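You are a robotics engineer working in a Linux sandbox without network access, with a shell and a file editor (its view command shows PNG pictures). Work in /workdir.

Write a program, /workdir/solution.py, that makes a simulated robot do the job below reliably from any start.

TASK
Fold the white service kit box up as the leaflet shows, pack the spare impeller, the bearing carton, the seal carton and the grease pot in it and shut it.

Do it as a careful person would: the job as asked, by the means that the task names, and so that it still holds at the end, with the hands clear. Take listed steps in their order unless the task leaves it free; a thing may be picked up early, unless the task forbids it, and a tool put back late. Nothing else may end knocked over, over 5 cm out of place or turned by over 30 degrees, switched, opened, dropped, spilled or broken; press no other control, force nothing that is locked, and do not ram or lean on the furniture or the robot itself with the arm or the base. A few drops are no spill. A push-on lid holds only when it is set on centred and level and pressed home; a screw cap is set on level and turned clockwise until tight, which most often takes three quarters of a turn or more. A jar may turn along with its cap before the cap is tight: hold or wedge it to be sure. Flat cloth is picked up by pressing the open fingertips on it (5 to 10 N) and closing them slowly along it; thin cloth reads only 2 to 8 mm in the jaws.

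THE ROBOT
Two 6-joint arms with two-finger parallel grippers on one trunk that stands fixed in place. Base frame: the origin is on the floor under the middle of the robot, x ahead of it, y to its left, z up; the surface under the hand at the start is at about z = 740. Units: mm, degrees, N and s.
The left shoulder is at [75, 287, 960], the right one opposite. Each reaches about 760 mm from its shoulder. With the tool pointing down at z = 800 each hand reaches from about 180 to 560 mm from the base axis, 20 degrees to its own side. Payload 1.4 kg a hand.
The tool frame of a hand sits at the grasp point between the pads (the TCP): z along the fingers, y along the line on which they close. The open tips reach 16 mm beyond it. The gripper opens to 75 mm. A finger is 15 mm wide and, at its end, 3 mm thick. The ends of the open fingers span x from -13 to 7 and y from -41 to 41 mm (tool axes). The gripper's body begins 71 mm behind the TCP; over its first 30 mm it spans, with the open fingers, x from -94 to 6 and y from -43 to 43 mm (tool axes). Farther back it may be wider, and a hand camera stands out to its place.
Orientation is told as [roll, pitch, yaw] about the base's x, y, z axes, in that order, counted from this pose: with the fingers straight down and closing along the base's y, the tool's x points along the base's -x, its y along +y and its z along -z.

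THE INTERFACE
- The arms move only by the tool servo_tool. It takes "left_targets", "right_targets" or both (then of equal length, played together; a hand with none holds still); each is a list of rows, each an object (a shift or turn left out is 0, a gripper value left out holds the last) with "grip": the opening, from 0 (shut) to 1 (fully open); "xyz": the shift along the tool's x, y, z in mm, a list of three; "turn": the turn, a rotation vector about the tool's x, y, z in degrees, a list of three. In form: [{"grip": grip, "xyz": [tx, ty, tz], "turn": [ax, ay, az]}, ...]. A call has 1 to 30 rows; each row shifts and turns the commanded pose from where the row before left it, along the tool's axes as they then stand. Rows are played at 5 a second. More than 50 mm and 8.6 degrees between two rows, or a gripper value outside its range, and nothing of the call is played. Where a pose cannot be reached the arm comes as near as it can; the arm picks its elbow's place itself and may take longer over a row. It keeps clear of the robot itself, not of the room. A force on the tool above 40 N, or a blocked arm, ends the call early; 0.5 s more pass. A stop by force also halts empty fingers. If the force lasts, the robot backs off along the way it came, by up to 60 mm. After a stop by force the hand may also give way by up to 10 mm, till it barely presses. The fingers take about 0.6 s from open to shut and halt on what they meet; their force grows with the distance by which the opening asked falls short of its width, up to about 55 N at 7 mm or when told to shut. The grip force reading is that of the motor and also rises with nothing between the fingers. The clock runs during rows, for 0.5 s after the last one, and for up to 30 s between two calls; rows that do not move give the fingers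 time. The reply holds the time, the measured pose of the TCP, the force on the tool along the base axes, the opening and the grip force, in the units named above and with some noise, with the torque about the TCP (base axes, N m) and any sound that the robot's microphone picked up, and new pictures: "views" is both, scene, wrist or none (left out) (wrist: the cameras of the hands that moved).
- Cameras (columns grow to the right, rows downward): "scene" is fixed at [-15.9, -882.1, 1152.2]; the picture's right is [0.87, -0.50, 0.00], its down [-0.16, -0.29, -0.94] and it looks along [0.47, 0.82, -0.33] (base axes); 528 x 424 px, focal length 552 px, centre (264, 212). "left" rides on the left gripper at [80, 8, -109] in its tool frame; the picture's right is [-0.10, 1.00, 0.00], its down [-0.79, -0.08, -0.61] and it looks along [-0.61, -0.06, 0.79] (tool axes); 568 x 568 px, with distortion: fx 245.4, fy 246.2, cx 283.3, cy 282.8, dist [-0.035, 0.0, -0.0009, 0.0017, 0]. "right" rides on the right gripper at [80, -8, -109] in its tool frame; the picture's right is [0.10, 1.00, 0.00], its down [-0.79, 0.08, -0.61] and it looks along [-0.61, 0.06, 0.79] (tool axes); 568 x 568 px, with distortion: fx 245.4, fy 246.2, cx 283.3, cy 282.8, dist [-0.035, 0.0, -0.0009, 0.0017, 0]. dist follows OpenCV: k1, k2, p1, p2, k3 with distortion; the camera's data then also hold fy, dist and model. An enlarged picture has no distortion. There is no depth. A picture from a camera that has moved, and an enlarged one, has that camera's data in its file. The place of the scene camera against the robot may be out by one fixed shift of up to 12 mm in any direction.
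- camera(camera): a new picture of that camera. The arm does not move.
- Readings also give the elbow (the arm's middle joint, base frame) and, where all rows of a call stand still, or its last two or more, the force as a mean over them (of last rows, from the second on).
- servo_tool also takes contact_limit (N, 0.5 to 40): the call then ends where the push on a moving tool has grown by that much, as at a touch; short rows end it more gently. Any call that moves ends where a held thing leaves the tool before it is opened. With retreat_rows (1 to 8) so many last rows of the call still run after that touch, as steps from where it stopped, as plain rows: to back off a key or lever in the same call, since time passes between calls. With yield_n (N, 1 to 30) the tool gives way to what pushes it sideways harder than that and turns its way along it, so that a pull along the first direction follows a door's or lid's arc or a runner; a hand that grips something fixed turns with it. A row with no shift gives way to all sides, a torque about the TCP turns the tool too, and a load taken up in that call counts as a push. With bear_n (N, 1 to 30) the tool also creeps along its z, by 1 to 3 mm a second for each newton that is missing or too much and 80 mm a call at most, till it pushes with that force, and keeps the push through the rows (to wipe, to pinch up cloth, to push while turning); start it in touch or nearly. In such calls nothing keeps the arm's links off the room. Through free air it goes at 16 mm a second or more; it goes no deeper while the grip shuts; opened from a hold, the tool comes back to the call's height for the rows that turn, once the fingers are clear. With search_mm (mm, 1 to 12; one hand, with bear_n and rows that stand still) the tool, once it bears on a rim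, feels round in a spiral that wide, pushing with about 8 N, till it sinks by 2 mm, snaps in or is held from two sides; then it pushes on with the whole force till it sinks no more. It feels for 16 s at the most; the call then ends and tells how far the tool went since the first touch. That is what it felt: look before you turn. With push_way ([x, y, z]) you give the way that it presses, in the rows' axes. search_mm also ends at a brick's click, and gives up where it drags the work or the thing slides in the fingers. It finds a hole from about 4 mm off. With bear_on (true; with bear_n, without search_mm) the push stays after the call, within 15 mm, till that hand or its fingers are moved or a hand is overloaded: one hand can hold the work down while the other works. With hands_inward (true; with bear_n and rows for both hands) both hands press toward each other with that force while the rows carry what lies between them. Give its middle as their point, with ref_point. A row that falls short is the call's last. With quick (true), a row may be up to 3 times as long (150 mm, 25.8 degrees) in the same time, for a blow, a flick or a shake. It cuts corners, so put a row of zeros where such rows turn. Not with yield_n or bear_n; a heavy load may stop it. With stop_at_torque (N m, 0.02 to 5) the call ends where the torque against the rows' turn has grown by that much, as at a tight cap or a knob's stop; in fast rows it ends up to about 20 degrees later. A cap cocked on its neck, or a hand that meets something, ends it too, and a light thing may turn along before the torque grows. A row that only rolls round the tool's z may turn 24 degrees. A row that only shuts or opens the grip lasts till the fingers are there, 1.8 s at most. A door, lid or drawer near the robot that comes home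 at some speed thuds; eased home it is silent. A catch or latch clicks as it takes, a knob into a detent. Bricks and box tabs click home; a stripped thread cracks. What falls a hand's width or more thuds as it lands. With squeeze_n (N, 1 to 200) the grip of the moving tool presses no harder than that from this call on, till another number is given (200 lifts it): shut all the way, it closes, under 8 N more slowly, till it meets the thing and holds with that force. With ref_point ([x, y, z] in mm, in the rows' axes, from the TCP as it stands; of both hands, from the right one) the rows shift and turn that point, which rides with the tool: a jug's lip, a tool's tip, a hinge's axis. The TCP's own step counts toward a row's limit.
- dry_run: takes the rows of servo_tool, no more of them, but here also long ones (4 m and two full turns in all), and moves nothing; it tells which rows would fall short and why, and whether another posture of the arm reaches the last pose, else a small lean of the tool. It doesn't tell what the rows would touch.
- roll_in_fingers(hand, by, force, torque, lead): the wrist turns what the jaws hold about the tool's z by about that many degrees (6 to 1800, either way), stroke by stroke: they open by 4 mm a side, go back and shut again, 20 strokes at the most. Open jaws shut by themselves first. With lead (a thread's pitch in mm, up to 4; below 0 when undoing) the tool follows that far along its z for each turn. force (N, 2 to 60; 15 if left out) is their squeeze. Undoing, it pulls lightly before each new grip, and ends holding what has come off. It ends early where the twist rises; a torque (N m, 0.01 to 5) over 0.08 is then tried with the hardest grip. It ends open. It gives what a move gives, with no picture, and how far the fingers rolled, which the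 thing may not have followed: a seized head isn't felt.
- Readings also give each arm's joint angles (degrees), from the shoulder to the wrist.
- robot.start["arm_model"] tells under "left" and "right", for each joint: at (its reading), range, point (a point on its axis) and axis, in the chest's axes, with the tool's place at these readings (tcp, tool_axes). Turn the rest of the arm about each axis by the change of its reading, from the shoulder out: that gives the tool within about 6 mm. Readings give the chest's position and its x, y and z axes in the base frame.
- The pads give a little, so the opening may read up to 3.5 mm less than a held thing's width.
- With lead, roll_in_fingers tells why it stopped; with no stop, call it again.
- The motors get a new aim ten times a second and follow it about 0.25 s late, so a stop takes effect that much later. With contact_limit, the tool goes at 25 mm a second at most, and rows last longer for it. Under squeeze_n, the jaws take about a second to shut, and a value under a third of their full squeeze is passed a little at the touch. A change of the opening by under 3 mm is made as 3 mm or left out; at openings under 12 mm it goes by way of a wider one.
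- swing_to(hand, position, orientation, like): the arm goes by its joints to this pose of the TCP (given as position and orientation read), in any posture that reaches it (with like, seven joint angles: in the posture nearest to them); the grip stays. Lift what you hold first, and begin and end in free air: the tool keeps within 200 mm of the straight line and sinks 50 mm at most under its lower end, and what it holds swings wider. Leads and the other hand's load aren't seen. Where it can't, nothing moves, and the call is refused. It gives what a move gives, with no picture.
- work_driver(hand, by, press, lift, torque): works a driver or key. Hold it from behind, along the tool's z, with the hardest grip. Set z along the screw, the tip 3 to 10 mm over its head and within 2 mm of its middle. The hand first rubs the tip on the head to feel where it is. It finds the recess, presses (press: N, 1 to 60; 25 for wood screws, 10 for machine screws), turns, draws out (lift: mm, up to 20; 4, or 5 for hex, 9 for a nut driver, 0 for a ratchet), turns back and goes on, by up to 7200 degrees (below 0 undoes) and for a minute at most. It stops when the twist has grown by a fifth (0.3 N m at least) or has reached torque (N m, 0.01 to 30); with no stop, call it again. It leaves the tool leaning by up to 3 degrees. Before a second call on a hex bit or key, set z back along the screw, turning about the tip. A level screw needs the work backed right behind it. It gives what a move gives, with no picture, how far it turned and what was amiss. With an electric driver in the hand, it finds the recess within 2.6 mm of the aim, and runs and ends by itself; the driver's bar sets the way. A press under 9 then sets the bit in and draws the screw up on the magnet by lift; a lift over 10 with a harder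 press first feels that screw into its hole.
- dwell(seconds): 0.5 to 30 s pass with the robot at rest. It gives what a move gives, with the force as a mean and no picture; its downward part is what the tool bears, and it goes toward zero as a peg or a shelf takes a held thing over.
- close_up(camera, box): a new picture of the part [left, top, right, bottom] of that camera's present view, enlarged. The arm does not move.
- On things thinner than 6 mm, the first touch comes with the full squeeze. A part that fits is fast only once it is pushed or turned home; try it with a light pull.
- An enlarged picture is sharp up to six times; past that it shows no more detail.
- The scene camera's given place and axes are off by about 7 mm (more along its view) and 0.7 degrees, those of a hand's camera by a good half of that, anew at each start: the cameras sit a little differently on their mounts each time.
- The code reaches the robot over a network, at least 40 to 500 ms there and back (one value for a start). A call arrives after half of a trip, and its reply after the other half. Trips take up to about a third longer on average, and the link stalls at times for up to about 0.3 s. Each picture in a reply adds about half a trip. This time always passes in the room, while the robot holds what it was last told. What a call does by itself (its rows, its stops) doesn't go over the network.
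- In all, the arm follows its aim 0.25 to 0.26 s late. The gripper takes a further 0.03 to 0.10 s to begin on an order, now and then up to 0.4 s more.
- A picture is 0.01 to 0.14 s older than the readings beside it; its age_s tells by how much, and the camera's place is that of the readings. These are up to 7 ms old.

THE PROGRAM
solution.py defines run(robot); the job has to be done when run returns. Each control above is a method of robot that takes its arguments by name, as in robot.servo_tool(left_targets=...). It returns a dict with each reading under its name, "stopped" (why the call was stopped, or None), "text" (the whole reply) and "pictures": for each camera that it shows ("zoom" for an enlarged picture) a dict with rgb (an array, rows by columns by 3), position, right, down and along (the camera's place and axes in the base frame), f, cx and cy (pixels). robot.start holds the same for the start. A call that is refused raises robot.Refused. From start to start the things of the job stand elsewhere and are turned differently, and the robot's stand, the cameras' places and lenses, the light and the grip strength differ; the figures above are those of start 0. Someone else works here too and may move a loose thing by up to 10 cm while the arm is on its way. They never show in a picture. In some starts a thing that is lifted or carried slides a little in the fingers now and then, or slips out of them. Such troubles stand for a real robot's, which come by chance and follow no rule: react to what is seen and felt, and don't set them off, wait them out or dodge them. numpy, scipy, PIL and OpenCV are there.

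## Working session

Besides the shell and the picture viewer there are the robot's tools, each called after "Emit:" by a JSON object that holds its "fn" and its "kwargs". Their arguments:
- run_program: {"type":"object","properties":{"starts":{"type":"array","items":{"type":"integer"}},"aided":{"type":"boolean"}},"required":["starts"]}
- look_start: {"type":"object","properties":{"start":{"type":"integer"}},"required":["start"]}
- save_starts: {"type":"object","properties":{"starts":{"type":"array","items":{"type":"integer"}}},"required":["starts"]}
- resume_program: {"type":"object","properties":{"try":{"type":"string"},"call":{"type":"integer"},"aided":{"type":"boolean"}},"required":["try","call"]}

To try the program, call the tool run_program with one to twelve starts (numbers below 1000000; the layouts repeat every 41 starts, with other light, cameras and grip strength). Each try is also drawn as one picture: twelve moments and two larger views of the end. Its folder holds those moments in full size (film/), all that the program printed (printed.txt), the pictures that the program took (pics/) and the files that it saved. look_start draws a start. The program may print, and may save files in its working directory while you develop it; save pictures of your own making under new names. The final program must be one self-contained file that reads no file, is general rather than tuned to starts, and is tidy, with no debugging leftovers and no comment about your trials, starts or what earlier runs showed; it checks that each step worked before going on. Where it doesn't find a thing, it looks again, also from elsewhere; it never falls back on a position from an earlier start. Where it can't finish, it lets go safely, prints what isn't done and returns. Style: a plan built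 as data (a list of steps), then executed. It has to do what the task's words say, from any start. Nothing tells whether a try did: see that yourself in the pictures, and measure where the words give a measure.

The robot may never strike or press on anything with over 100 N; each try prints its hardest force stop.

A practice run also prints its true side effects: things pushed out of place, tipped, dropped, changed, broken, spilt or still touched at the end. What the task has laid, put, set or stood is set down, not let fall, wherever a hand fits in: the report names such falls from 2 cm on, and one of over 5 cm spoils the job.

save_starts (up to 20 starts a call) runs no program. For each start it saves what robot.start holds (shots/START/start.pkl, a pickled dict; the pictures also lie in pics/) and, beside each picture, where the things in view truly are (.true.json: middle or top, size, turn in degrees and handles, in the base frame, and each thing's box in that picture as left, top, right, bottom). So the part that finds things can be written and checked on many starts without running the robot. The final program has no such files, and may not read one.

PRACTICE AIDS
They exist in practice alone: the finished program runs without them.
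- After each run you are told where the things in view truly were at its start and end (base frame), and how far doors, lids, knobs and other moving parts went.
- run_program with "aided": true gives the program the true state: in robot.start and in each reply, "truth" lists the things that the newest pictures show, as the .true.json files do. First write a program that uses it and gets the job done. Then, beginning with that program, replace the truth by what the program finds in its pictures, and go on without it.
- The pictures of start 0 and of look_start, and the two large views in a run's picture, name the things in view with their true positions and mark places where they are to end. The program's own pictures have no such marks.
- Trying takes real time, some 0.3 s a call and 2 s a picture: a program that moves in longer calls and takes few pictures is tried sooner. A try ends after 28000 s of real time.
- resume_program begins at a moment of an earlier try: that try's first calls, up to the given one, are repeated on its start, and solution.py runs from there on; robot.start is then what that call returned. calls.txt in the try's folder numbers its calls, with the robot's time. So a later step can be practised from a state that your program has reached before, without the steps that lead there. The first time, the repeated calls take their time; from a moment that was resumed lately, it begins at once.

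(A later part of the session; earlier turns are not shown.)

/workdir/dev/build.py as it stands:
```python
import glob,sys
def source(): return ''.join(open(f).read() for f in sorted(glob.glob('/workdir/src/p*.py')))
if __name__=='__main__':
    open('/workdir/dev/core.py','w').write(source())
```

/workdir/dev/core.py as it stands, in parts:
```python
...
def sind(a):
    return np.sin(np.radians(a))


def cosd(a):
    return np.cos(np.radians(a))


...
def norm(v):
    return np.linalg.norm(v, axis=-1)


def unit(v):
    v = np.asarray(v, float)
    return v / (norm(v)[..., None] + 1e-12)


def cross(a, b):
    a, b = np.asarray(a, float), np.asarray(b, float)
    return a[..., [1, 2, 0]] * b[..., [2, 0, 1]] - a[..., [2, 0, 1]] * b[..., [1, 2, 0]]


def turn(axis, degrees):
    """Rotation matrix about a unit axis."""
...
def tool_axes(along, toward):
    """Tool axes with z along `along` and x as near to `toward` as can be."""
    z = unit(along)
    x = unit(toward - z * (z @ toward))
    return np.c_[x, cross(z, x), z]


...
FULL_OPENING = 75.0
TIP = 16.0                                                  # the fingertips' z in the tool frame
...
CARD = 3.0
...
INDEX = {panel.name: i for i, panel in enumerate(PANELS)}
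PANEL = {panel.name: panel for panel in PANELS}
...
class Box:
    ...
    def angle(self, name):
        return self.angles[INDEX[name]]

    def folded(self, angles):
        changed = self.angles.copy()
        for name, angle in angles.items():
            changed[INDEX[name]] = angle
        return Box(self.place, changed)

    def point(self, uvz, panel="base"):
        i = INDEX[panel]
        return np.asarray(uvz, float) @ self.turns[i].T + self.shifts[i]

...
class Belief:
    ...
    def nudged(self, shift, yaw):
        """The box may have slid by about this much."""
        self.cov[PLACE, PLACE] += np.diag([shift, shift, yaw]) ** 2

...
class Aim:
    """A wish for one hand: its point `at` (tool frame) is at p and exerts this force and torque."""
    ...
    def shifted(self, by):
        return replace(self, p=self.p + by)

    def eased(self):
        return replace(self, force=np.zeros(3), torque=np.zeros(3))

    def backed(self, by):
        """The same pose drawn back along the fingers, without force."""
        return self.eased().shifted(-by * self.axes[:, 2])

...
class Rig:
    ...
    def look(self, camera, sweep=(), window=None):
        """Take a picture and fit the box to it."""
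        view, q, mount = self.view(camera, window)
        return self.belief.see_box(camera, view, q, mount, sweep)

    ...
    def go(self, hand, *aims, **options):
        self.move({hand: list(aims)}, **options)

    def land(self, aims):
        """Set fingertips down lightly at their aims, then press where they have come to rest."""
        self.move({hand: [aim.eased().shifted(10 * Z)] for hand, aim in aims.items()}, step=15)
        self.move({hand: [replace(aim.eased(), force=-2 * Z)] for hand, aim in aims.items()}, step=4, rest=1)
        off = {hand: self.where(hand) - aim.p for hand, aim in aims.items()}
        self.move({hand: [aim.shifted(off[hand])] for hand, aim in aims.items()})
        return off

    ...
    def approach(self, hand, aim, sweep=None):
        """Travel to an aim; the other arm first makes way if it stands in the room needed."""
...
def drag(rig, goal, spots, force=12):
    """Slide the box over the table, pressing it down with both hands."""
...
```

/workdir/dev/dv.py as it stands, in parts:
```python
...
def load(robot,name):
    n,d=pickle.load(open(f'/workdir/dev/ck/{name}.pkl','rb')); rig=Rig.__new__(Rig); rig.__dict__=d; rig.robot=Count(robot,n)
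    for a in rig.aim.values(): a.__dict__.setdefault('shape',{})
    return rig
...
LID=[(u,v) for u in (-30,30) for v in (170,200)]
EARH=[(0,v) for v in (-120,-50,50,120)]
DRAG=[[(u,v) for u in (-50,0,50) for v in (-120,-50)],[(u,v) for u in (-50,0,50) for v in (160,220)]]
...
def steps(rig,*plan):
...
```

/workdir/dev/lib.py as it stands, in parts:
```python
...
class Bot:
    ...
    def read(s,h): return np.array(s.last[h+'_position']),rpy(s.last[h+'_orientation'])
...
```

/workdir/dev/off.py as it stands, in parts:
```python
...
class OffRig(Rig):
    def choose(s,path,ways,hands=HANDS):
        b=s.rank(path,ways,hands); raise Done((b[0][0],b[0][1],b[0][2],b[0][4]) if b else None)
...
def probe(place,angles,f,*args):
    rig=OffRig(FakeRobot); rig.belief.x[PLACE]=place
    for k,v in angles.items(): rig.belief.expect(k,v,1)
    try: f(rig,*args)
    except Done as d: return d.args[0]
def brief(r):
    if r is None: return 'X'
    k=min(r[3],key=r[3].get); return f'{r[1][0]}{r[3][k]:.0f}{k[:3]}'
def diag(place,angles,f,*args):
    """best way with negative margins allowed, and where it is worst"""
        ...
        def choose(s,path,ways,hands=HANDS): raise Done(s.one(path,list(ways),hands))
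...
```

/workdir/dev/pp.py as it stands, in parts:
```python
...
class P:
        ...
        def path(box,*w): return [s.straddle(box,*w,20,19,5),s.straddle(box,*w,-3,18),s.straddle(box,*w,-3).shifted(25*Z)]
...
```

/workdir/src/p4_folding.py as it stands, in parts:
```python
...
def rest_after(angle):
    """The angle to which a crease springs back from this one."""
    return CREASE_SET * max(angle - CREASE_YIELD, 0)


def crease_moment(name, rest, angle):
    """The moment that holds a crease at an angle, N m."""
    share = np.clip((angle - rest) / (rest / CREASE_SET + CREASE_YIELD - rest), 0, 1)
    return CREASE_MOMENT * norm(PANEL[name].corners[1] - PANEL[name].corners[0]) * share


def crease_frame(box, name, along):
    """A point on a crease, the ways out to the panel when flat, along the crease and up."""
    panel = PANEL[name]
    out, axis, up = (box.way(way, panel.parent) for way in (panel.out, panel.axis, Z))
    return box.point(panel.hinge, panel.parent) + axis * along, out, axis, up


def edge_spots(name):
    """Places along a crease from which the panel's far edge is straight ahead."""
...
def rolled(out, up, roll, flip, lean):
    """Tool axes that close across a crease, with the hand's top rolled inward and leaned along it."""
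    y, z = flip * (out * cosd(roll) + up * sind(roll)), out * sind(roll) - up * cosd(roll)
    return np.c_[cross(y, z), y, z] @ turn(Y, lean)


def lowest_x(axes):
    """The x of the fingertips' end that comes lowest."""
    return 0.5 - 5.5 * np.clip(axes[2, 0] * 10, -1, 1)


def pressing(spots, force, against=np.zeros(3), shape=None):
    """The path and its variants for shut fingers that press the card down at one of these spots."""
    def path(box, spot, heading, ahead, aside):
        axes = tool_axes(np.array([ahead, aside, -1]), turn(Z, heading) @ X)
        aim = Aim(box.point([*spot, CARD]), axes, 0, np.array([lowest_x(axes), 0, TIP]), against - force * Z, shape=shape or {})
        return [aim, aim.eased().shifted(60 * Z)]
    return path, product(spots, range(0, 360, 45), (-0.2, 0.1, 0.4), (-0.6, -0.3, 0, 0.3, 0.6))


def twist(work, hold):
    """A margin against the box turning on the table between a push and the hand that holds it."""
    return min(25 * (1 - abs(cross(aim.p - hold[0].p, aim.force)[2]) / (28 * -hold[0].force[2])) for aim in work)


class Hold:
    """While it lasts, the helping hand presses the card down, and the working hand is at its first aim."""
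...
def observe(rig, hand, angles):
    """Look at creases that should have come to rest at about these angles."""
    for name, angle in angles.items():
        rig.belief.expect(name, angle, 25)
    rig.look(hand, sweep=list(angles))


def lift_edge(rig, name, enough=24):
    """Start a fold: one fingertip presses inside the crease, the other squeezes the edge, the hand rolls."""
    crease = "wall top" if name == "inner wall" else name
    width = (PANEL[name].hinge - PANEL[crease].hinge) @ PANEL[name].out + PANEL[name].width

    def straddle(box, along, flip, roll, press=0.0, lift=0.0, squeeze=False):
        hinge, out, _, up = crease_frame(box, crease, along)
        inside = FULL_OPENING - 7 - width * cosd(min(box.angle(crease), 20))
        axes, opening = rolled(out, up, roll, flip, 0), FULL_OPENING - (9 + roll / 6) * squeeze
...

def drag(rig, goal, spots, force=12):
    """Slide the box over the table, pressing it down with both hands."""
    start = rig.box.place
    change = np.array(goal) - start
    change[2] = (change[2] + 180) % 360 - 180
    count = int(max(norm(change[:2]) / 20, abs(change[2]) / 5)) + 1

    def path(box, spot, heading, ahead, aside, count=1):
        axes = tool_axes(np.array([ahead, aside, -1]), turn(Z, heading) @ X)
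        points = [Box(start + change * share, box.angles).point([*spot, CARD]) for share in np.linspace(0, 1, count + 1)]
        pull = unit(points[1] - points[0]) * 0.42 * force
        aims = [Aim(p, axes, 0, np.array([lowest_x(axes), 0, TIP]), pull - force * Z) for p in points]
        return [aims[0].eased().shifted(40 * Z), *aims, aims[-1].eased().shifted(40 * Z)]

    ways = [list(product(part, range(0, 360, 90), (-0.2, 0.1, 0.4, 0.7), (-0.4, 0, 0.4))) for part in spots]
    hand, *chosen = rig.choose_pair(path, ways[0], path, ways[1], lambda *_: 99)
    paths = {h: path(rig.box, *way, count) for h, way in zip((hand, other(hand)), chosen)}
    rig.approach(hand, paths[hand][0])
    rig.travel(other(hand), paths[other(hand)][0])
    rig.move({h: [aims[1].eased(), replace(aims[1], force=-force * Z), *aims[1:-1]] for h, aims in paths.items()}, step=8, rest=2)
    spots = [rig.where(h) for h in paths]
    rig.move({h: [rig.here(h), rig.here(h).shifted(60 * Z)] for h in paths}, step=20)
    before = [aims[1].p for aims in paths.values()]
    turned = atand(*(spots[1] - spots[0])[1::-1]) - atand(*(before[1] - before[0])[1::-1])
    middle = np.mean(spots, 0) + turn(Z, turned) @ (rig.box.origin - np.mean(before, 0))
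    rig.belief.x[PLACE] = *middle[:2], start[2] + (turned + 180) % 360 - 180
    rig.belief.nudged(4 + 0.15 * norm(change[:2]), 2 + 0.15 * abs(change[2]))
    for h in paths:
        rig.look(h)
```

View /workdir/start0/pics/000_scene.png

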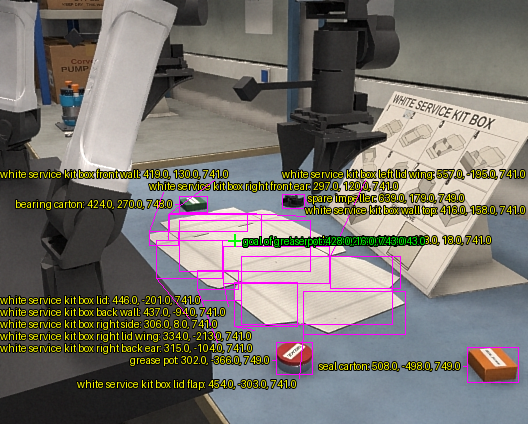

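```bash
cd /workdir; ls view; ls runs | tail -5; ls runs/033*; cat dev/pp.py; python3 -c "
import json;d=json.load(open('shots/0/pics/000_scene.true.json')) if __import__('os').path.exists('shots/0/pics/000_scene.true.json') else None
print(json.dumps(d)[:3000])"; ls shots/0 shots/0/pics
```

```text
a.png
b.png
leaf.png
scenes0.png
scenes1.png
029_start0
030_start0
031_start0
032_start0
033_start0
calls.txt
film
film.png
fit
log.txt
pics
printed.txt
raw.pkl
solution.py
from dv import *
KEY={v:k for k,v in PN.items()}
def tr(rig,name): return angles(rig.robot.last).get(KEY[name],np.nan)
class P:
    def __init__(s,rig,name,hand=None,way=None):
        s.rig,s.name=rig,name; s.crease='wall top' if name=='inner wall' else name
        s.width=(PANEL[name].hinge-PANEL[s.crease].hinge)@PANEL[name].out+PANEL[name].width; s.inside=FULL_OPENING-7-s.width; s.off=np.zeros(3)
        def path(box,*w): return [s.straddle(box,*w,20,19,5),s.straddle(box,*w,-3,18),s.straddle(box,*w,-3).shifted(25*Z)]
        s.hand,s.way=(hand,way) if hand else rig.choose(path,product(edge_spots(name),(1,-1),(0,)))
        rig.approach(s.hand,s.at(-3).shifted(25*Z),rig.sweep(s.hand,path(rig.box,*s.way))); rig.look(s.hand)
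    def straddle(s,box,along,flip,lean,roll,press=0.,lift=0.,bite=0,bias=0.):
        hinge,out,_,up=crease_frame(box,s.crease,along)
        axes,opening=rolled(out,up,roll,flip,lean),FULL_OPENING-(7+max(roll,0)**2/150)*(bite>0)
        force=lift*(up*cosd(roll)-out*sind(roll))
        tip=np.array([lowest_x(axes),-flip*(opening/2+np.clip(1.5+roll/3,0,3)),TIP])
        return Aim(hinge-out*s.inside+up*CARD/2,axes,opening,tip,force-press*up-bias*out,cross(flip*axes[:,1]*opening/1000,force),bite)
    def at(s,*a,**k): return s.straddle(s.rig.box,*s.way,*a,**k).shifted(s.off)
    def land(s,press):
        s.off=s.rig.land({s.hand:s.straddle(s.rig.box,*s.way,-3,press)})[s.hand]
    def st(s): r=s.rig; return f'{tr(r,s.crease):.1f}/{r.opening(s.hand):.1f}/{r.reply[s.hand+"_finger_force"]:.0f}'
    def release(s,roll,press):
        s.rig.go(s.hand,s.at(roll/4,press*.8,0,20),s.at(roll/4,8),s.at(roll/4).shifted(8*Z),s.at(-3).shifted(12*Z),rest=1)
{"time_s": 0.0, "things": [{"name": "white service kit box", "centre": [428.0, 18.0, 741.0], "size": [193.0, 173.0, 3.0], "yaw": -175.0, "tilt": 0, "foot_top_z": [740.0, 743.0], "box": [179, 220, 310, 271]}, {"name": "spare impeller", "centre": [639.0, 179.0, 749.0], "size": [54.0, 54.0, 18.0], "yaw": 109.0, "tilt": 0, "foot_top_z": [740.0, 758.0], "box": [282, 194, 304, 208]}, {"name": "white service kit box inside", "top": [428.0, 16.0, 743.0], "size": [166.0, 136.0], "yaw": -175.0}, {"name": "bearing carton", "centre": [424.0, 270.0, 748.0], "size": [50.0, 50.0, 17.0], "yaw": -92.0, "tilt": 0, "foot_top_z": [740.0, 757.0], "box": [179, 196, 207, 212]}, {"name": "seal carton", "centre": [508.0, -498.0, 749.0], "size": [42.0, 42.0, 19.0], "yaw": -111.0, "tilt": 0, "foot_top_z": [740.0, 759.0], "box": [467, 347, 518, 382]}, {"name":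 "grease pot", "centre": [302.0, -366.0, 749.0], "size": [45.0, 45.0, 18.0], "yaw": -155.0, "tilt": 0, "foot_top_z": [740.0, 758.0], "box": [276, 342, 312, 374]}, {"name": "white service kit box right lid wing", "centre": [334.0, -213.0, 741.0], "handles": [[320.0, -226.0, 741.0]], "moves": "turns", "axis": [-0.08, 1.0, 0.0], "pivot": [354.0, -208.0, 741.0], "now": 0.0, "shut_open": [90.0, 0.0], "box": [234, 282, 297, 326]}, {"name": "white service kit box lid", "centre": [446.0, -201.0, 741.0], "moves": "turns", "axis": [-1.0, -0.08, 0.0], "pivot": [439.0, -119.0, 741.0], "now": 0.0, "shut_open": [90.0, 0.0], "box": [241, 256, 392, 324]}, {"name": "white service kit box lid flap", "centre": [454.0, -303.0, 741.0], "handles": [[455.0, -317.0, 741.0]], "moves": "turns", "axis": [-1.0, -0.08, 0.0], "pivot": [452.0, -282.0, 741.0], "now": 0.0, "shut_open": [90.0, 0.0], "box": [303, 291, 405, 334]}, {"name": "white service kit box right back ear", "centre": [315.0, -104.0, 741.0], "handles": [[321.0, -125.0, 741.0]], "moves": "turns", "axis": [-1.0, -0.08, 0.0], "pivot": [312.0, -75.0, 741.0], "now": 0.0, "shut_open": [90.0, 0.0], "box": [197, 270, 238, 289]}, {"name": "white service kit box right front ear", "centre": [297.0, 120.0, 741.0], "handles": [[299.0, 143.0, 741.0]], "moves": "turns", "axis": [1.0, 0.08, 0.0], "pivot": [299.0, 91.0, 741.0], "now": -0.0, "shut_open": [90.0, 0.0], "box": [149, 231, 178, 245]}, {"name": "white service kit box back wall", "centre": [437.0, -94.0, 741.0], "moves": "turns", "axis": [-1.0, -0.08, 0.0], "pivot": [435.0, -69.0, 741.0], "now": -0.0, "shut_open": [90.0, 0.0], "box": [223, 246, 329, 283]}, {"name": "white service kit box right side", "centre": [306.0, 8.0, 741.0], "moves": "turns", "axis": [-0.08, 1.0, 0.0], "pivot": [332.0, 10.0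, 741.0], "now": 0.0, "shut_open": [90.0, 0.0], "box": [156, 240, 222, 278]}, {"name": "white service kit box left lid wing", "centre": [557.0, -195.0, 741.0], "handles": [[573.0, -206.0, 741.0]], "moves": "turns", "axis": [0.08, -1.0, 0.0], "pivot": [537.0, -194.0, 741.0], "now": 0.0, "shut_open": [90.0, 0.0], "box": [330, 256, 400, 288]}, {"name": 
shots/0:
pics
start.pkl

shots/0/pics:
000_left.json
000_left.png
000_left.true.json
000_right.json
000_right.png
000_right.true.json
000_scene.json
000_scene.png
000_scene.true.json
```

```bash
cd /workdir
python3 dev/build.py; cat dev/t11.py; cat > dev/t13.py <<'E'
from off import *
for x in (360,390,420):
    for y in (-40,20,80):
        t=time.time(); print(x,y,[ (lambda r:(brief(r),r and [tuple(np.round(c,1).tolist() if not isinstance(c,tuple) else np.round(c).tolist() for c in w) for w in r[2]]))(probe((x,y,180),{},raise_edge,n,50)) for n in ('right side','left side')],round(time.time()-t))
E
cd dev; python3 t13.py
```

```text
from off import *
from multiprocessing import Pool
OPS=[('left side',40),('right side',40),('left wing',40),('right wing',40),('flap',40),('front wall',40,'inner wall'),('back wall',20,'flap',6)]
def f(pl): return pl,[brief(probe(pl,{},raise_edge,*o)) for o in OPS]
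if __name__=='__main__':
  print([o[0] for o in OPS])
  for r in Pool(2).imap(f,[(x,y,180) for x in (360,385,410) for y in (20,100,180)]): print(r[0],*r[1])
360 -40 [('r1twi', [(0.0, 1, 0), ([-33.0, -60.0], 135, -0.2, -0.6)]), ('r7gap', [(0.0, 1, -12), ([33.0, -30.0], 45, 0.1, -0.3)])] 11
360 20 [('r1twi', [(0.0, 1, 0), ([-33.0, -60.0], 135, -0.2, -0.6)]), ('l4gap', [(-49.8, -1, 12), ([33.0, -30.0], 315, 0.1, 0.3)])] 11
360 80 [('l1joi', [(49.8, 1, 12), ([-33.0, 0.0], 225, -0.2, 0.6)]), ('l7gap', [(0.0, -1, 12), ([33.0, 30.0], 315, 0.1, 0.3)])] 9
390 -40 [('X', None), ('r8loa', [(49.8, 1, -12), ([33.0, 30.0], 45, 0.4, -0.3)])] 10
390 20 [('X', None), ('l8joi', [(-49.8, -1, 12), ([33.0, -30.0], 315, 0.4, 0.3)])] 11
390 80 [('l1twi', [(0.0, -1, 12), ([-33.0, 60.0], 225, -0.2, 0.6)]), ('l8loa', [(0.0, -1, 12), ([33.0, 30.0], 315, 0.4, 0.3)])] 9
420 -40 [('r2joi', [(-49.8, -1, -12), ([-33.0, 0.0], 225, -0.2, -0.6)]), ('X', None)] 8
420 20 [('X', None), ('X', None)] 8
420 80 [('l1twi', [(0.0, -1, 12), ([-33.0, 60.0], 225, -0.2, 0.6)]), ('X', None)] 7
```

```bash
cd /workdir; python3 - <<'E'
s=open('src/p4_folding.py').read()
a=s.index('def lift_edge'); b=s.index('def drag')
new='''def lift_edge(rig, name, enough=7):
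    """Start a fold: one fingertip presses inside the crease, the other squeezes the edge, the hand rolls."""
    width = PANEL[name].width

    def straddle(box, along, flip, roll, press=0.0, lift=0.0, squeeze=False):
        hinge, out, _, up = crease_frame(box, name, along)
        axes, opening = rolled(out, up, roll, flip, 0), FULL_OPENING - (9 + roll / 6) * squeeze
        force = lift * (up * cosd(roll) - out * sind(roll))
        tip = np.array([lowest_x(axes), -flip * (opening / 2 + np.clip(1.5 + roll / 3, 0, 3)), TIP])
        return Aim(hinge - out * (FULL_OPENING - 7 - width) + up * CARD / 2, axes, opening, tip,
                   force - press * up - 5 * squeeze * out, cross(flip * axes[:, 1] * opening / 1000, force), 26 * squeeze)

    def path(box, *way):
        return [straddle(box, *way, 22, 19, 4, True), straddle(box, *way, -3, 20, 0, True), straddle(box, *way, -3).shifted(35 * Z)]

    def at(*state):
        return straddle(box, *way, *state).shifted(off)

    hand, way = rig.choose(path, product(edge_spots(name), (1, -1)))
    rig.approach(hand, path(rig.box, *way)[-1], rig.sweep(hand, path(rig.box, *way)))
    rig.look(hand)
    for _ in range(6):
        box = rig.box
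        off = rig.land({hand: straddle(box, *way, -3.5, 20)})[hand]
        rig.go(hand, at(-3.5, 20, -1, True), rest=3, squeeze_n=7)
        rig.go(hand, at(-3.5, 20, -1, True), rest=3, squeeze_n=10)
        rig.go(hand, at(3, 20, 5, True), swing=1.5)
        for a in (9, 15, 22):
            rig.go(hand, at(a, 20, 4.5, True), swing=0.8)
        rig.go(hand, at(5, 14, 0, True), at(5, 8), at(5).shifted(8 * Z), at(-3).shifted(40 * Z), rest=1)
        rig.belief.nudged(4, 1)
        observe(rig, hand, {name: box.angle(name) + 8})
        if rig.box.angle(name) >= enough:
            break
    rig.go(hand, at(-3).shifted(75 * Z), step=25, squeeze_n=200)


def behind(name, backs=(50, 90, 130)):
    """Places on a panel's parent that lie behind its crease."""
    panel, parent = PANEL[name], PANEL[PANEL[name].parent]
    spots = [panel.hinge - panel.out * back + panel.axis * along for back in backs for along in range(-60, 61, 30)]
    return [tuple(spot[:2]) for spot in spots if (spot @ parent.normals.T < (parent.corners * parent.normals).sum(1) - 14).all()]


def pushing(hinge, out, up, width, angle, roll, flip, lean, moment, depth):
    """Shut fingers that touch a panel's outside near its edge and push it round its crease."""
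    axes = rolled(out, up, roll, flip, lean)
    radial, onward = out * cosd(angle) + up * sind(angle), up * cosd(angle) - out * sind(angle)
    fingers, across = out * sind(roll) - up * cosd(roll), flip * axes[:, 1]
    edge = hinge + radial * width - onward * CARD / 2
    if angle < 90 + roll:       # the edge lies against the fingers' flank, where only friction carries it up
        p, slope = edge + fingers * depth + across * (3 + depth / 6), min(90 - angle, 9 - roll)
        force = (up * sind(slope) - out * cosd(slope)) * moment / width / sind(angle + slope)
    else:
        p = edge - radial * depth * 0.8 - onward * (1 + 3.5 * cosd(angle - 90 - roll))
        force = onward * moment / (width - depth * 0.8)
    return Aim(p, axes, 0, np.array([lowest_x(axes), 0, TIP]), force * 1000)


def fold_over(rig, name, angle, spots):
    """Push a lifted panel over to an angle while the other hand holds its parent down."""
    width = PANEL[name].width

    def path(box, along, flip, lean, first, last):
        hinge, out, _, up = crease_frame(box, name, along)
        rest = box.angle(name)

        def at(a):
            roll, depth = np.interp(a, (30, 90), (first, last)), np.interp(a, (60, 90), (min(width * sind(rest), 12), 12))
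            aim = pushing(hinge, out, up, width, a, roll, flip, lean, 1.1 * crease_moment(name, rest, a + 4), depth)
            return replace(aim, shape={name: a})
        beside = at(rest).eased().shifted(8 * out)
        pushes = [at(a) for a in np.linspace(rest, angle, 13)]
        back = [at(a).eased() for a in np.linspace(angle, rest_after(angle), 4)[1:]]
        return [beside.shifted(50 * Z), beside, *pushes, *back, back[-1].shifted(8 * out + 70 * Z)]

    ways = product(edge_spots(name), (1, -1), (-25, 0, 25, 45), (-20, -10), (0, 20))
    with Hold(rig, path, ways, *pressing(spots, 20)) as hold:
        hand, aims = hold.hand, path(rig.box, *hold.way)
        rig.go(hand, aims[0], aims[1].shifted(8 * Z), step=15)
        rig.go(hand, replace(aims[1], force=-1.5 * Z), replace(aims[2], force=aims[2].force - Z), step=4, rest=1)
        for k in range(3, 15, 2):
            rig.go(hand, *aims[k:k + 2], step=4)
        rig.go(hand, *aims[-4:], step=15)
    observe(rig, hand, {name: rest_after(angle)})


def crimp_ear(rig, name, spots, reach=33):
    """One finger stays on the side, the other sweeps the ear round; then they squeeze the two together."""
    ear, side = PANEL[name], PANEL[name].parent

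    def path(box, upright, lean):
        rest = box.angle(name)

        def at(a, off=0.0, upright=upright):
            shape = {side: upright, name: a}
            bent = box.folded(shape)
            out, top, inward = (bent.way(way, side) for way in (ear.out, PANEL[side].out, Z))
            corner = bent.point(ear.hinge, side)
            onward = inward * cosd(a) - out * sind(a)
            first, second = corner - out * reach - inward * 2, corner + (out * cosd(a) + inward * sind(a)) * reach - onward * 2
            toward = inward * cosd(a / 2) - out * sind(a / 2)
            axes = tool_axes(-top, toward) @ turn(Y, lean * a / 180)
            push = crease_moment(name, rest, a) / reach * 1000 * (off == 0)
            opening = min(norm(second - first), FULL_OPENING)
            return Aim((first + second) / 2 - toward * off - top * 2, axes, opening, np.array([5 * cosd(a / 2), 0, TIP]),
                       push * (onward + inward), shape=shape)
        start = at(rest, 9, min(upright, box.angle(side)))
        sweep = [at(a) for a in np.linspace(rest, 160, 9)]
        shut = replace(at(180), opening=6, bite=6).eased()
        free = replace(at(rest_after(180), 8), opening=FULL_OPENING)
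        return [start.backed(50), start, *sweep, shut, at(140, 3), free, free.backed(50)]

    with Hold(rig, path, product((75, 85), (-20, 0, 20)), *pressing(spots, 10)) as hold:
        hand, aims = hold.hand, path(rig.box, *hold.way)
        rig.go(hand, *aims[:2])
        for k in range(2, 11, 3):
            rig.go(hand, *aims[k:k + 3], swing=5)
        rig.go(hand, aims[-4], rest=3, squeeze_n=25)
        rig.go(hand, *aims[-3:], swing=8, step=15, squeeze_n=200)
    observe(rig, hand, {name: rest_after(178), side: rig.box.angle(side)})


'''
open('src/p4_folding.py','w').write(s[:a]+new+s[b:])
open('dev/old_p4.py','w').write(s)
E
python3 dev/build.py; cd dev; cat > t13.py <<'E'
from off import *
from multiprocessing import Pool
S={'left side':68,'right side':68}
EARH=[(u,v) for u in (-40,0,40) for v in (-120,-50,0,50,120)]
def f(pl): return pl,[brief(probe(pl,{},lift_edge,n)) for n in S],[brief(probe(pl,{n:8},fold_over,n,135,behind(n,(50,90)))) for n in S],[brief(probe(pl,S,crimp_ear,n,EARH)) for n in INDEX if 'ear' in n]
if __name__=='__main__':
  for r in Pool(2).imap(f,[(x,y,180) for x in (365,397,420) for y in (17,80)]): print(*r)
E
time python3 t13.py
```

```text
(365, 17, 180) ['l8loa', 'r12bod'] ['X', 'X'] ['X', 'X', 'X', 'X']
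(365, 80, 180) ['l10loa', 'r12bod'] ['X', 'X'] ['X', 'X', 'X', 'X']
(397, 17, 180) ['l3joi', 'l14loa'] ['X', 'X'] ['X', 'X', 'X', 'X']
(397, 80, 180) ['l8loa', 'l14loa'] ['X', 'l0bod'] ['X', 'X', 'X', 'X']
(420, 17, 180) ['l2lea', 'r14loa'] ['X', 'r4gap'] ['X', 'X', 'X', 'X']
(420, 80, 180) ['l2lea', 'l14loa'] ['X', 'r5gap'] ['X', 'X', 'X', 'X']
real	0m25.601s
user	0m42.338s
sys	0m6.269s
```

```bash
cd /workdir/dev; cat > t14.py <<'E'
from off import *
S={'left side':68,'right side':68}
EARH=[(u,v) for u in (-40,0,40) for v in (-120,-50,0,50,120)]
pl=(397,17,180)
for n in S: diag(pl,{n:8},fold_over,n,135,behind(n,(50,90)))
for n in INDEX:
    if 'ear' in n: diag(pl,S,crimp_ear,n,EARH)
E
time python3 t14.py
```

```text
left side (-12, 'l', (-50, 1, -25, -20, 0), {'joints': (-12, 18)}) (-12, 'r', (-50, 1, 0, -10, 0), {'joints': (-12, 18)}) H (15, 'l', ((np.float64(-6.500000000003524), np.float64(-59.99999999999765)), 90, 0.4, 0), {}) (14, 'r', ((np.float64(-6.500000000003524), np.float64(59.99999999999765)), 180, 0.1, 0.6), {})
right side (-1, 'l', (-50, -1, 0, -10, 0), {'body': (-1, 0)}) (-1, 'r', (-50, 1, 0, -10, 0), {'body': (-1, 0)}) H (18, 'l', ((np.float64(46.50000000000196), np.float64(-59.99999999999765)), 90, 0.4, 0), {}) (16, 'r', ((np.float64(46.50000000000196), np.float64(59.99999999999765)), 180, -0.2, 0.3), {})
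right front ear (-60, 'l', (75, 20), {'joints': (-60, 14), 'body': (-7, 0)}) (-11, 'r', (85, 0), {'joints': (5, 2), 'body': (-10, 1), 'card': (7, 11)}) H (29, 'l', ((40, -120), 180, 0.1, -0.3), {}) (29, 'r', ((40, 120), 225, 0.1, 0.6), {})
right back ear (-11, 'l', (85, 0), {'joints': (3, 2), 'body': (-10, 1), 'card': (7, 11)}) (-59, 'r', (75, -20), {'joints': (-59, 7), 'body': (-10, 1)}) H (29, 'l', ((40, -120), 180, 0.1, -0.3), {}) (29, 'r', ((40, 120), 225, 0.1, 0.6), {})
left front ear (-15, 'l', (75, 0), {'joints': (-15, 0)}) (-12, 'r', (75, -20), {'joints': (-12, 14)}) H (29, 'l', ((40, -120), 180, 0.1, -0.3), {}) (29, 'r', ((40, 120), 225, 0.1, 0.6), {})
left back ear (-13, 'l', (75, -20), {'joints': (-13, 0)}) (-15, 'r', (75, 0), {'joints': (-15, 0)}) H (29, 'l', ((40, -120), 180, 0.1, -0.3), {}) (29, 'r', ((40, 120), 225, 0.1, 0.6), {})
real	0m18.555s
user	0m18.569s
sys	0m0.042s
```

```bash
cd /workdir; python3 - <<'E'
s=open('src/p4_folding.py').read()
s=s.replace("back[-1].shifted(8 * out + 70 * Z)]","back[-1].shifted(4 * out + 35 * Z)]")
s=s.replace("return [beside.shifted(50 * Z), beside, *pushes","return [beside.shifted(30 * Z), beside, *pushes")
a=s.index('def crimp_ear'); b=s.index('def drag')
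new='''def crimp_ear(rig, name, spots, reach=33):
    """One finger stays on the side, the other sweeps the ear round; then they squeeze the two together."""
    ear, side = PANEL[name], PANEL[name].parent

    def path(box, upright, lean):
        rest, flare = box.angle(name), PANEL[side].width * cosd(min(box.angle(side), upright))

        def at(a, off=0.0):
            shape = {side: upright if off == 0 else box.angle(side), name: a}
            bent = box.folded({side: upright})
            out, top, inward = (bent.way(way, side) for way in (ear.out, PANEL[side].out, Z))
            corner = bent.point(ear.hinge, side)
            onward = inward * cosd(a) - out * sind(a)
            first, second = corner - out * reach - inward * 2, corner + (out * cosd(a) + inward * sind(a)) * reach - onward * 2
            toward = inward * cosd(a / 2) - out * sind(a / 2)
            axes = turn(inward, lean) @ tool_axes(-top, toward)
            push = crease_moment(name, rest, a) / reach * 1000 * (off == 0)
            opening = min(norm(second - first), FULL_OPENING)
            return Aim((first + second) / 2 - toward * off - top * 2, axes, opening, np.array([5 * cosd(a / 2), 0, TIP]),
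                       push * (onward + inward), shape=shape)
        start = at(rest, 8 + flare)
        sweep = [at(a) for a in np.linspace(rest, 160, 9)]
        shut = replace(at(180), opening=6, bite=6).eased()
        free = replace(at(rest_after(180), 6 + flare), opening=FULL_OPENING)
        return [start.backed(40), start, *sweep, shut, at(140, 3), free, free.backed(40)]

    with Hold(rig, path, product((85, 90), (-15, 0, 15)), *pressing(spots, 10)) as hold:
        hand, aims = hold.hand, path(rig.box, *hold.way)
        rig.go(hand, *aims[:2])
        for k in range(2, 11, 3):
            rig.go(hand, *aims[k:k + 3], swing=5)
        rig.go(hand, aims[-4], rest=3, squeeze_n=25)
        rig.go(hand, *aims[-3:], swing=8, step=15, squeeze_n=200)
    observe(rig, hand, {name: rest_after(178), side: rig.box.angle(side)})


'''
open('src/p4_folding.py','w').write(s[:a]+new+s[b:])
E
python3 dev/build.py; cd dev; cat > t13.py <<'E'
from off import *
from multiprocessing import Pool
S={'left side':68,'right side':68}
EARH=[(u,v) for u in (-40,0,40) for v in (-120,-50,0,50,120)]
def f(pl): return pl,[brief(probe(pl,{},lift_edge,n)) for n in S],[brief(probe(pl,{n:8},fold_over,n,135,behind(n,(50,90)))) for n in S],[brief(probe(pl,S,crimp_ear,n,EARH)) for n in INDEX if 'ear' in n]
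if __name__=='__main__':
  for r in Pool(2).imap(f,[(x,y,180) for x in (340,365,395,420) for y in (0,70,140)]): print(*r)
E
time python3 t13.py; python3 t14.py | cut -c1-260
```

```text
(340, 0, 180) ['l9loa', 'X'] ['r1twi', 'X'] ['X', 'X', 'X', 'X']
(340, 70, 180) ['l11loa', 'X'] ['l4gap', 'X'] ['X', 'X', 'l5gap', 'l6car']
(340, 140, 180) ['l13loa', 'X'] ['l4gap', 'X'] ['X', 'X', 'l4gap', 'l6car']
(365, 0, 180) ['r4joi', 'l12bod'] ['X', 'X'] ['X', 'X', 'X', 'X']
(365, 70, 180) ['l10loa', 'r12bod'] ['X', 'X'] ['X', 'X', 'l6twi', 'X']
(365, 140, 180) ['l11loa', 'l12bod'] ['X', 'X'] ['X', 'X', 'l6twi', 'l6car']
(395, 0, 180) ['l1joi', 'r15loa'] ['X', 'X'] ['X', 'X', 'X', 'X']
(395, 70, 180) ['l8loa', 'l14loa'] ['X', 'X'] ['X', 'X', 'X', 'X']
(395, 140, 180) ['l9loa', 'l13loa'] ['X', 'X'] ['X', 'X', 'X', 'X']
(420, 0, 180) ['X', 'l13loa'] ['X', 'r4gap'] ['r1joi', 'l1joi', 'X', 'X']
(420, 70, 180) ['l2lea', 'l13loa'] ['X', 'r5gap'] ['r1joi', 'X', 'X', 'X']
(420, 140, 180) ['l2lea', 'l12loa'] ['X', 'r6gap'] ['X', 'X', 'X', 'X']
left side (-12, 'l', (-50, 1, -25, -20, 0), {'joints': (-12, 7)}) (-12, 'r', (-50, 1, 0, -10, 0), {'joints': (-12, 18)}) H (15, 'l', ((np.float64(-6.500000000003524), np.float64(-59.99999999999765)), 90, 0.4, 0), {}) (14, 'r', ((np.float64(-6.500000000003524),
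right side (-1, 'l', (-50, -1, 0, -10, 0), {'body': (-1, 0)}) (-1, 'r', (-50, 1, 0, -10, 0), {'body': (-1, 0)}) H (18, 'l', ((np.float64(46.50000000000196), np.float64(-59.99999999999765)), 90, 0.4, 0), {}) (16, 'r', ((np.float64(46.50000000000196), np.float64
right front ear (-57, 'l', (85, -15), {'joints': (-57, 5)}) (-4, 'r', (90, 0), {'joints': (3, 2), 'body': (0, 0), 'card': (6, 12)}) H (29, 'l', ((40, -120), 180, 0.1, -0.3), {}) (29, 'r', ((40, 120), 225, 0.1, 0.6), {})
right back ear (-5, 'l', (90, 0), {'joints': (1, 2), 'body': (0, 0), 'card': (6, 12)}) (-58, 'r', (85, -15), {'joints': (-58, 7), 'body': (-7, 0)}) H (29, 'l', ((40, -120), 180, 0.1, -0.3), {}) (29, 'r', ((40, 120), 225, 0.1, 0.6), {})
left front ear (-12, 'l', (85, -15), {'joints': (-12, 14), 'card': (3, 12)}) (-12, 'r', (85, -15), {'joints': (-12, 14)}) H (29, 'l', ((40, -120), 180, 0.1, -0.3), {}) (29, 'r', ((40, 120), 225, 0.1, 0.6), {})
left back ear (-12, 'l', (85, -15), {'joints': (-12, 14)}) (-12, 'r', (85, 15), {'joints': (-12, 14)}) H (29, 'l', ((40, -120), 180, 0.1, -0.3), {}) (29, 'r', ((40, 120), 225, 0.1, 0.6), {})
real	0m53.874s
user	1m24.698s
sys	0m8.332s
```

```bash
cd /workdir; python3 - <<'E'
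s=open('src/p4_folding.py').read()
s=s.replace("(28 * -hold[0].force[2])","(36 * -hold[0].force[2])")
s=s.replace("(-0.2, 0.1, 0.4), (-0.6, -0.3, 0, 0.3, 0.6))","(-0.2, 0.1, 0.4), (-0.8, -0.4, 0, 0.4, 0.8))")
s=s.replace("return [aim, aim.eased().shifted(60 * Z)]","return [aim, aim.eased().shifted(50 * Z)]")
a=s.index('def crimp_ear'); b=s.index('def drag')
open('dev/old_crimp.py','w').write(s[a:b])
new='''def flank(axes, depth):
    """The corners of the shut fingers' section at their end and this far behind it, from the end's middle."""
    return np.array([[x, s * (3 + d / 6), -d] for d in (0, depth) for x in (6, -5 - d) for s in (1, -1)]) @ axes.T


def fold_ear(rig, name, spots, reach=42, depth=17):
    """Shut fingers sweep an ear round until it lies against its side, which gives way a little."""
    ear, side = PANEL[name], PANEL[name].parent

    def path(box, heading, ahead, aside):
        axes = tool_axes(np.array([ahead, aside, -1]), turn(Z, heading) @ X)
        rest, stand = box.angle(name), box.angle(side)

        def at(a, give, off=0.0):
            shape = {side: stand + give, name: a}
            bent = box.folded(shape)
            top = bent.point(ear.hinge + ear.out * reach + PANEL[side].out * 22, name)
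            onward, up = bent.way(Z, name), bent.way(PANEL[side].out, name)
            level, tip = unit(onward * [1, 1, 0]), top - up * depth / max(up[2], 0.7)
            back = ((flank(axes, depth) @ onward).max() + CARD / 2) / (level @ onward) + off
            push = crease_moment(name, rest, a) / reach * 1000 * (off == 0)
            return Aim(tip - level * back, axes, 0, force=push * onward, shape=shape)
        start, end = at(rest, 0, 10), at(rest_after(180), 0, 8)
        sweep = [at(a, 12 * cosd(a)) for a in np.linspace(rest + 10, 175, 10)]
        return [start.shifted(40 * Z), start, *sweep, at(180, -25), at(140, 0, 1), end, end.shifted(40 * Z)]

    ways = product(range(0, 360, 45), (0, 0.2, 0.4), (-0.3, 0, 0.3))
    with Hold(rig, path, ways, *pressing(spots, 10)) as hold:
        hand, aims = hold.hand, path(rig.box, *hold.way)
        rig.go(hand, *aims[:2])
        for k in range(2, 12, 2):
            rig.go(hand, *aims[k:k + 2], step=7)
        rig.go(hand, aims[-4], step=7, rest=2)
        rig.go(hand, *aims[-3:], step=15)
    observe(rig, hand, {name: rest_after(178), side: rig.box.angle(side)})


'''
open('src/p4_folding.py','w').write(s[:a]+new+s[b:])
E
python3 dev/build.py; cd dev; cat > t13.py <<'E'
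from off import *
from multiprocessing import Pool
S={'left side':68,'right side':68}
EARH=[(u,v) for u in (-40,40) for v in (-120,-50,50,120)]
def f(pl): return pl,[brief(probe(pl,{n:8},fold_over,n,135,behind(n,(50,90)))) for n in S],[brief(probe(pl,S,fold_ear,n,EARH)) for n in INDEX if 'ear' in n]
if __name__=='__main__':
  for r in Pool(2).imap(f,[(x,y,180) for x in (340,365,395,420) for y in (0,70,140)]): print(*r)
E
time python3 t13.py
```

```text
(340, 0, 180) ['r6twi', 'X'] ['X', 'X', 'l13twi', 'r13twi']
(340, 70, 180) ['l6twi', 'X'] ['X', 'X', 'l13twi', 'r9twi']
(340, 140, 180) ['l6twi', 'X'] ['X', 'X', 'l14gap', 'r9twi']
(365, 0, 180) ['X', 'X'] ['l8bod', 'r8bod', 'l9twi', 'r9twi']
(365, 70, 180) ['X', 'X'] ['l8bod', 'r8bod', 'l9twi', 'r9twi']
(365, 140, 180) ['X', 'X'] ['l8bod', 'r8bod', 'l14gap', 'l13twi']
(395, 0, 180) ['X', 'X'] ['l13twi', 'r13twi', 'l9twi', 'r9twi']
(395, 70, 180) ['X', 'X'] ['l13twi', 'r13twi', 'l9twi', 'r9twi']
(395, 140, 180) ['X', 'X'] ['l13twi', 'r13twi', 'l13twi', 'r9twi']
(420, 0, 180) ['X', 'r6twi'] ['l13twi', 'r13twi', 'l9twi', 'r9twi']
(420, 70, 180) ['X', 'r8gap'] ['l13twi', 'r13twi', 'l9twi', 'r9twi']
(420, 140, 180) ['X', 'r10gap'] ['l13twi', 'r13twi', 'l9twi', 'l9lea']
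real	1m57.947s
user	3m28.889s
sys	0m14.483s
```

```bash
cd /workdir; python3 - <<'E'
s=open('dev/dv.py').read()
s=s.replace("EARH=[(0,v) for v in (-120,-50,50,120)]","EARH=[(u,v) for u in (-40,40) for v in (-120,-50,50,120)]")
s+='''
def goto(rig,goal):
    for _ in range(3):
        d=np.subtract(goal,rig.box.place); d[2]=(d[2]+180)%360-180
        if abs(d[0])<7 and abs(d[1])<20 and abs(d[2])<4: return
        drag(rig,rig.box.place+d*1.12,DRAG); core.observe(rig,'left',{})
'''
open('dev/dv.py','w').write(s)
E
cat > solution.py <<'E'
import sys; sys.path.insert(0,'/workdir/dev')
from dv import *
def run(robot):
    rig=load(robot,'canon')
    N,F='right side','left side'
    steps(rig,(goto,(420,35,180)),(lift_edge,N),('nlift',),(fold_over,N,135,behind(N,(50,90))),('nfold',),(goto,(342,35,180)),(lift_edge,F),('flift',),(fold_over,F,135,behind(F,(50,90))),('ffold',),
      (goto,(390,30,180)),('sides',),*[(fold_ear,n,EARH) for n in INDEX if 'ear' in n],('ears',))
E
```

```text
(no output)
```

Emit:
{"fn": "resume_program", "kwargs": {"try": "027_start0", "call": 48, "aided": true}}

```text
start 0: the program ran to its end; ended at 511 s after 217 calls; force stops 0; side effects: none; picture: runs/034_start0/film.png
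truly, at the start (base frame, mm): white service kit box middle [428.0, 18.0, 741.0], turned -175.0 degrees; spare impeller middle [639.0, 179.0, 749.0], turned 109.0 degrees; white service kit box inside top [428.0, 16.0, 743.0], turned -175.0 degrees; bearing carton middle [424.0, 270.0, 748.0], turned -92.0 degrees; seal carton middle [508.0, -498.0, 749.0], turned -111.0 degrees; grease pot middle [302.0, -366.0, 749.0], turned -155.0 degrees; white service kit box right lid wing middle [334.0, -213.0, 741.0], turned to 0.0 degrees (shut 90.0, open 0.0); white service kit box lid middle [446.0, -201.0, 741.0], turned to 0.0 degrees (shut 90.0, open 0.0); white service kit box lid flap middle [454.0, -303.0, 741.0], turned to 0.0 degrees (shut 90.0, open 0.0); white service kit box right back ear middle [315.0, -104.0, 741.0], turned to 0.0 degrees (shut 90.0, open 0.0); white service kit box right front ear middle [297.0, 120.0, 741.0], turned to -0.0 degrees (shut 90.0, open 0.0); white service kit box back wall middle [437.0, -94.0, 741.0], turned to -0.0 degrees (shut 90.0, open 0.0); white service kit box right side middle [306.0, 8.0, 741.0], turned to 0.0 degrees (shut 90.0, open 0.0); white service kit box left lid wing middle [557.0, -195.0, 741.0], turned to 0.0 degrees (shut 90.0, open 0.0); white service kit box front wall middle [419.0, 130.0, 741.0], turned to -0.0 degrees (shut 90.0, open 0.0); white service kit box wall top middle [416.0, 158.0, 741.0], turned to -0.0 degrees (shut 90.0, open 0.0)
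truly, at the end (base frame, mm): white service kit box middle [385.0, 27.0, 741.0], turned -178.0 degrees; spare impeller middle [639.0, 179.0, 749.0], turned 109.0 degrees; white service kit box inside top [385.0, 25.0, 743.0], turned -178.0 degrees; bearing carton middle [424.0, 270.0, 748.0], turned -92.0 degrees; seal carton middle [508.0, -498.0, 749.0], turned -111.0 degrees; grease pot middle [302.0, -366.0, 749.0], turned -155.0 degrees; white service kit box right back ear middle [297.0, -56.0, 779.0], turned to 96.4 degrees (shut 90.0, open 0.0); white service kit box left side middle [507.0, 32.0, 747.0], turned to 13.4 degrees (shut 90.0, open 0.0); white service kit box back wall middle [390.0, -85.0, 742.0], turned to 0.0 degrees (shut 90.0, open 0.0); white service kit box right side middle [272.0, 23.0, 761.0], turned to 49.7 degrees (shut 90.0, open 0.0); white service kit box left back ear middle [511.0, -80.0, 747.0], turned to 0.0 degrees (shut 90.0, open 0.0); white service kit box right lid wing middle [282.0, -200.0, 742.0], turned to 0.3 degrees (shut 90.0, open 0.0); white service kit box lid middle [394.0, -192.0, 742.0], turned to -0.0 degrees (shut 90.0, open 0.0); white service kit box front wall middle [381.0, 139.0, 742.0], turned to 0.0 degrees (shut 90.0, open 0.0); white service kit box right front ear middle [291.0, 104.0, 780.0], turned to 95.8 degrees (shut 90.0, open 0.0); white service kit box left front ear middle [502.0, 144.0, 747.0], turned to 0.1 degrees (shut 90.0, open 0.0)
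truly, parts that move: white service kit box right lid wing turns from 90 (shut) to 0 (open) degrees: 0 at the start, 0 to 0.3 on the way, 0.3 at the end; white service kit box lid turns from 90 (shut) to 0 (open) degrees: 0 at the start, -0.2 to 0.1 on the way, -0 at the end; white service kit box lid flap turns from 90 (shut) to 0 (open) degrees: 0 at the start, 0 to 0.3 on the way, 0.3 at the end; white service kit box right back ear turns from 90 (shut) to 0 (open) degrees: 0 at the start, -1.3 to 172 on the way, 96.4 at the end; white service kit box right front ear turns from 90 (shut) to 0 (open) degrees: -0 at the start, -1.3 to 172 on the way, 95.8 at the end; white service kit box back wall turns from 90 (shut) to 0 (open) degrees: -0 at the start, -0.1 to 0.2 on the way, 0 at the end; white service kit box right side turns from 90 (shut) to 0 (open) degrees: 0 at the start, 0 to 135.2 on the way, 49.7 at the end; white service kit box left lid wing turns from 90 (shut) to 0 (open) degrees: 0 at the start, 0 to 0.5 on the way, 0.5 at the end
t116 goto  d(1,2,-0.4)@419,30,180
t149 lift_edge right side RS=10/10 d(0,2,-0.6)@423,31,180
CK nlift 034_start0 call 74 t 149.2
t192 fold_over right side RS=70/69 d(-0,-1,0.0)@424,30,-180
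CK nfold 034_start0 call 94 t 192.4
t223 goto  d(1,0,-0.4)@339,35,-179
t357 lift_edge left side LS=7/7 d(-0,3,-0.3)@264,26,-177
CK flift 034_start0 call 187 t 357.0
t398 fold_over left side LS=13/13 d(0,2,0.2)@253,21,-173
CK ffold 034_start0 call 207 t 398.0
t437 goto  RS=68/68 d(1,3,0.3)@385,27,-178
CK sides 034_start0 call 226 t 436.8
t474 fold_ear right front ear RFE=96/96 RS=54/53 d(-0,4,0.4)@385,27,-178
t510 fold_ear right back ear RBE=96/96 RS=50/50 d(-1,3,0.1)@385,27,-178
TROUBLE fold_ear ['left front ear'] the arms can't do that together where the box lies
```

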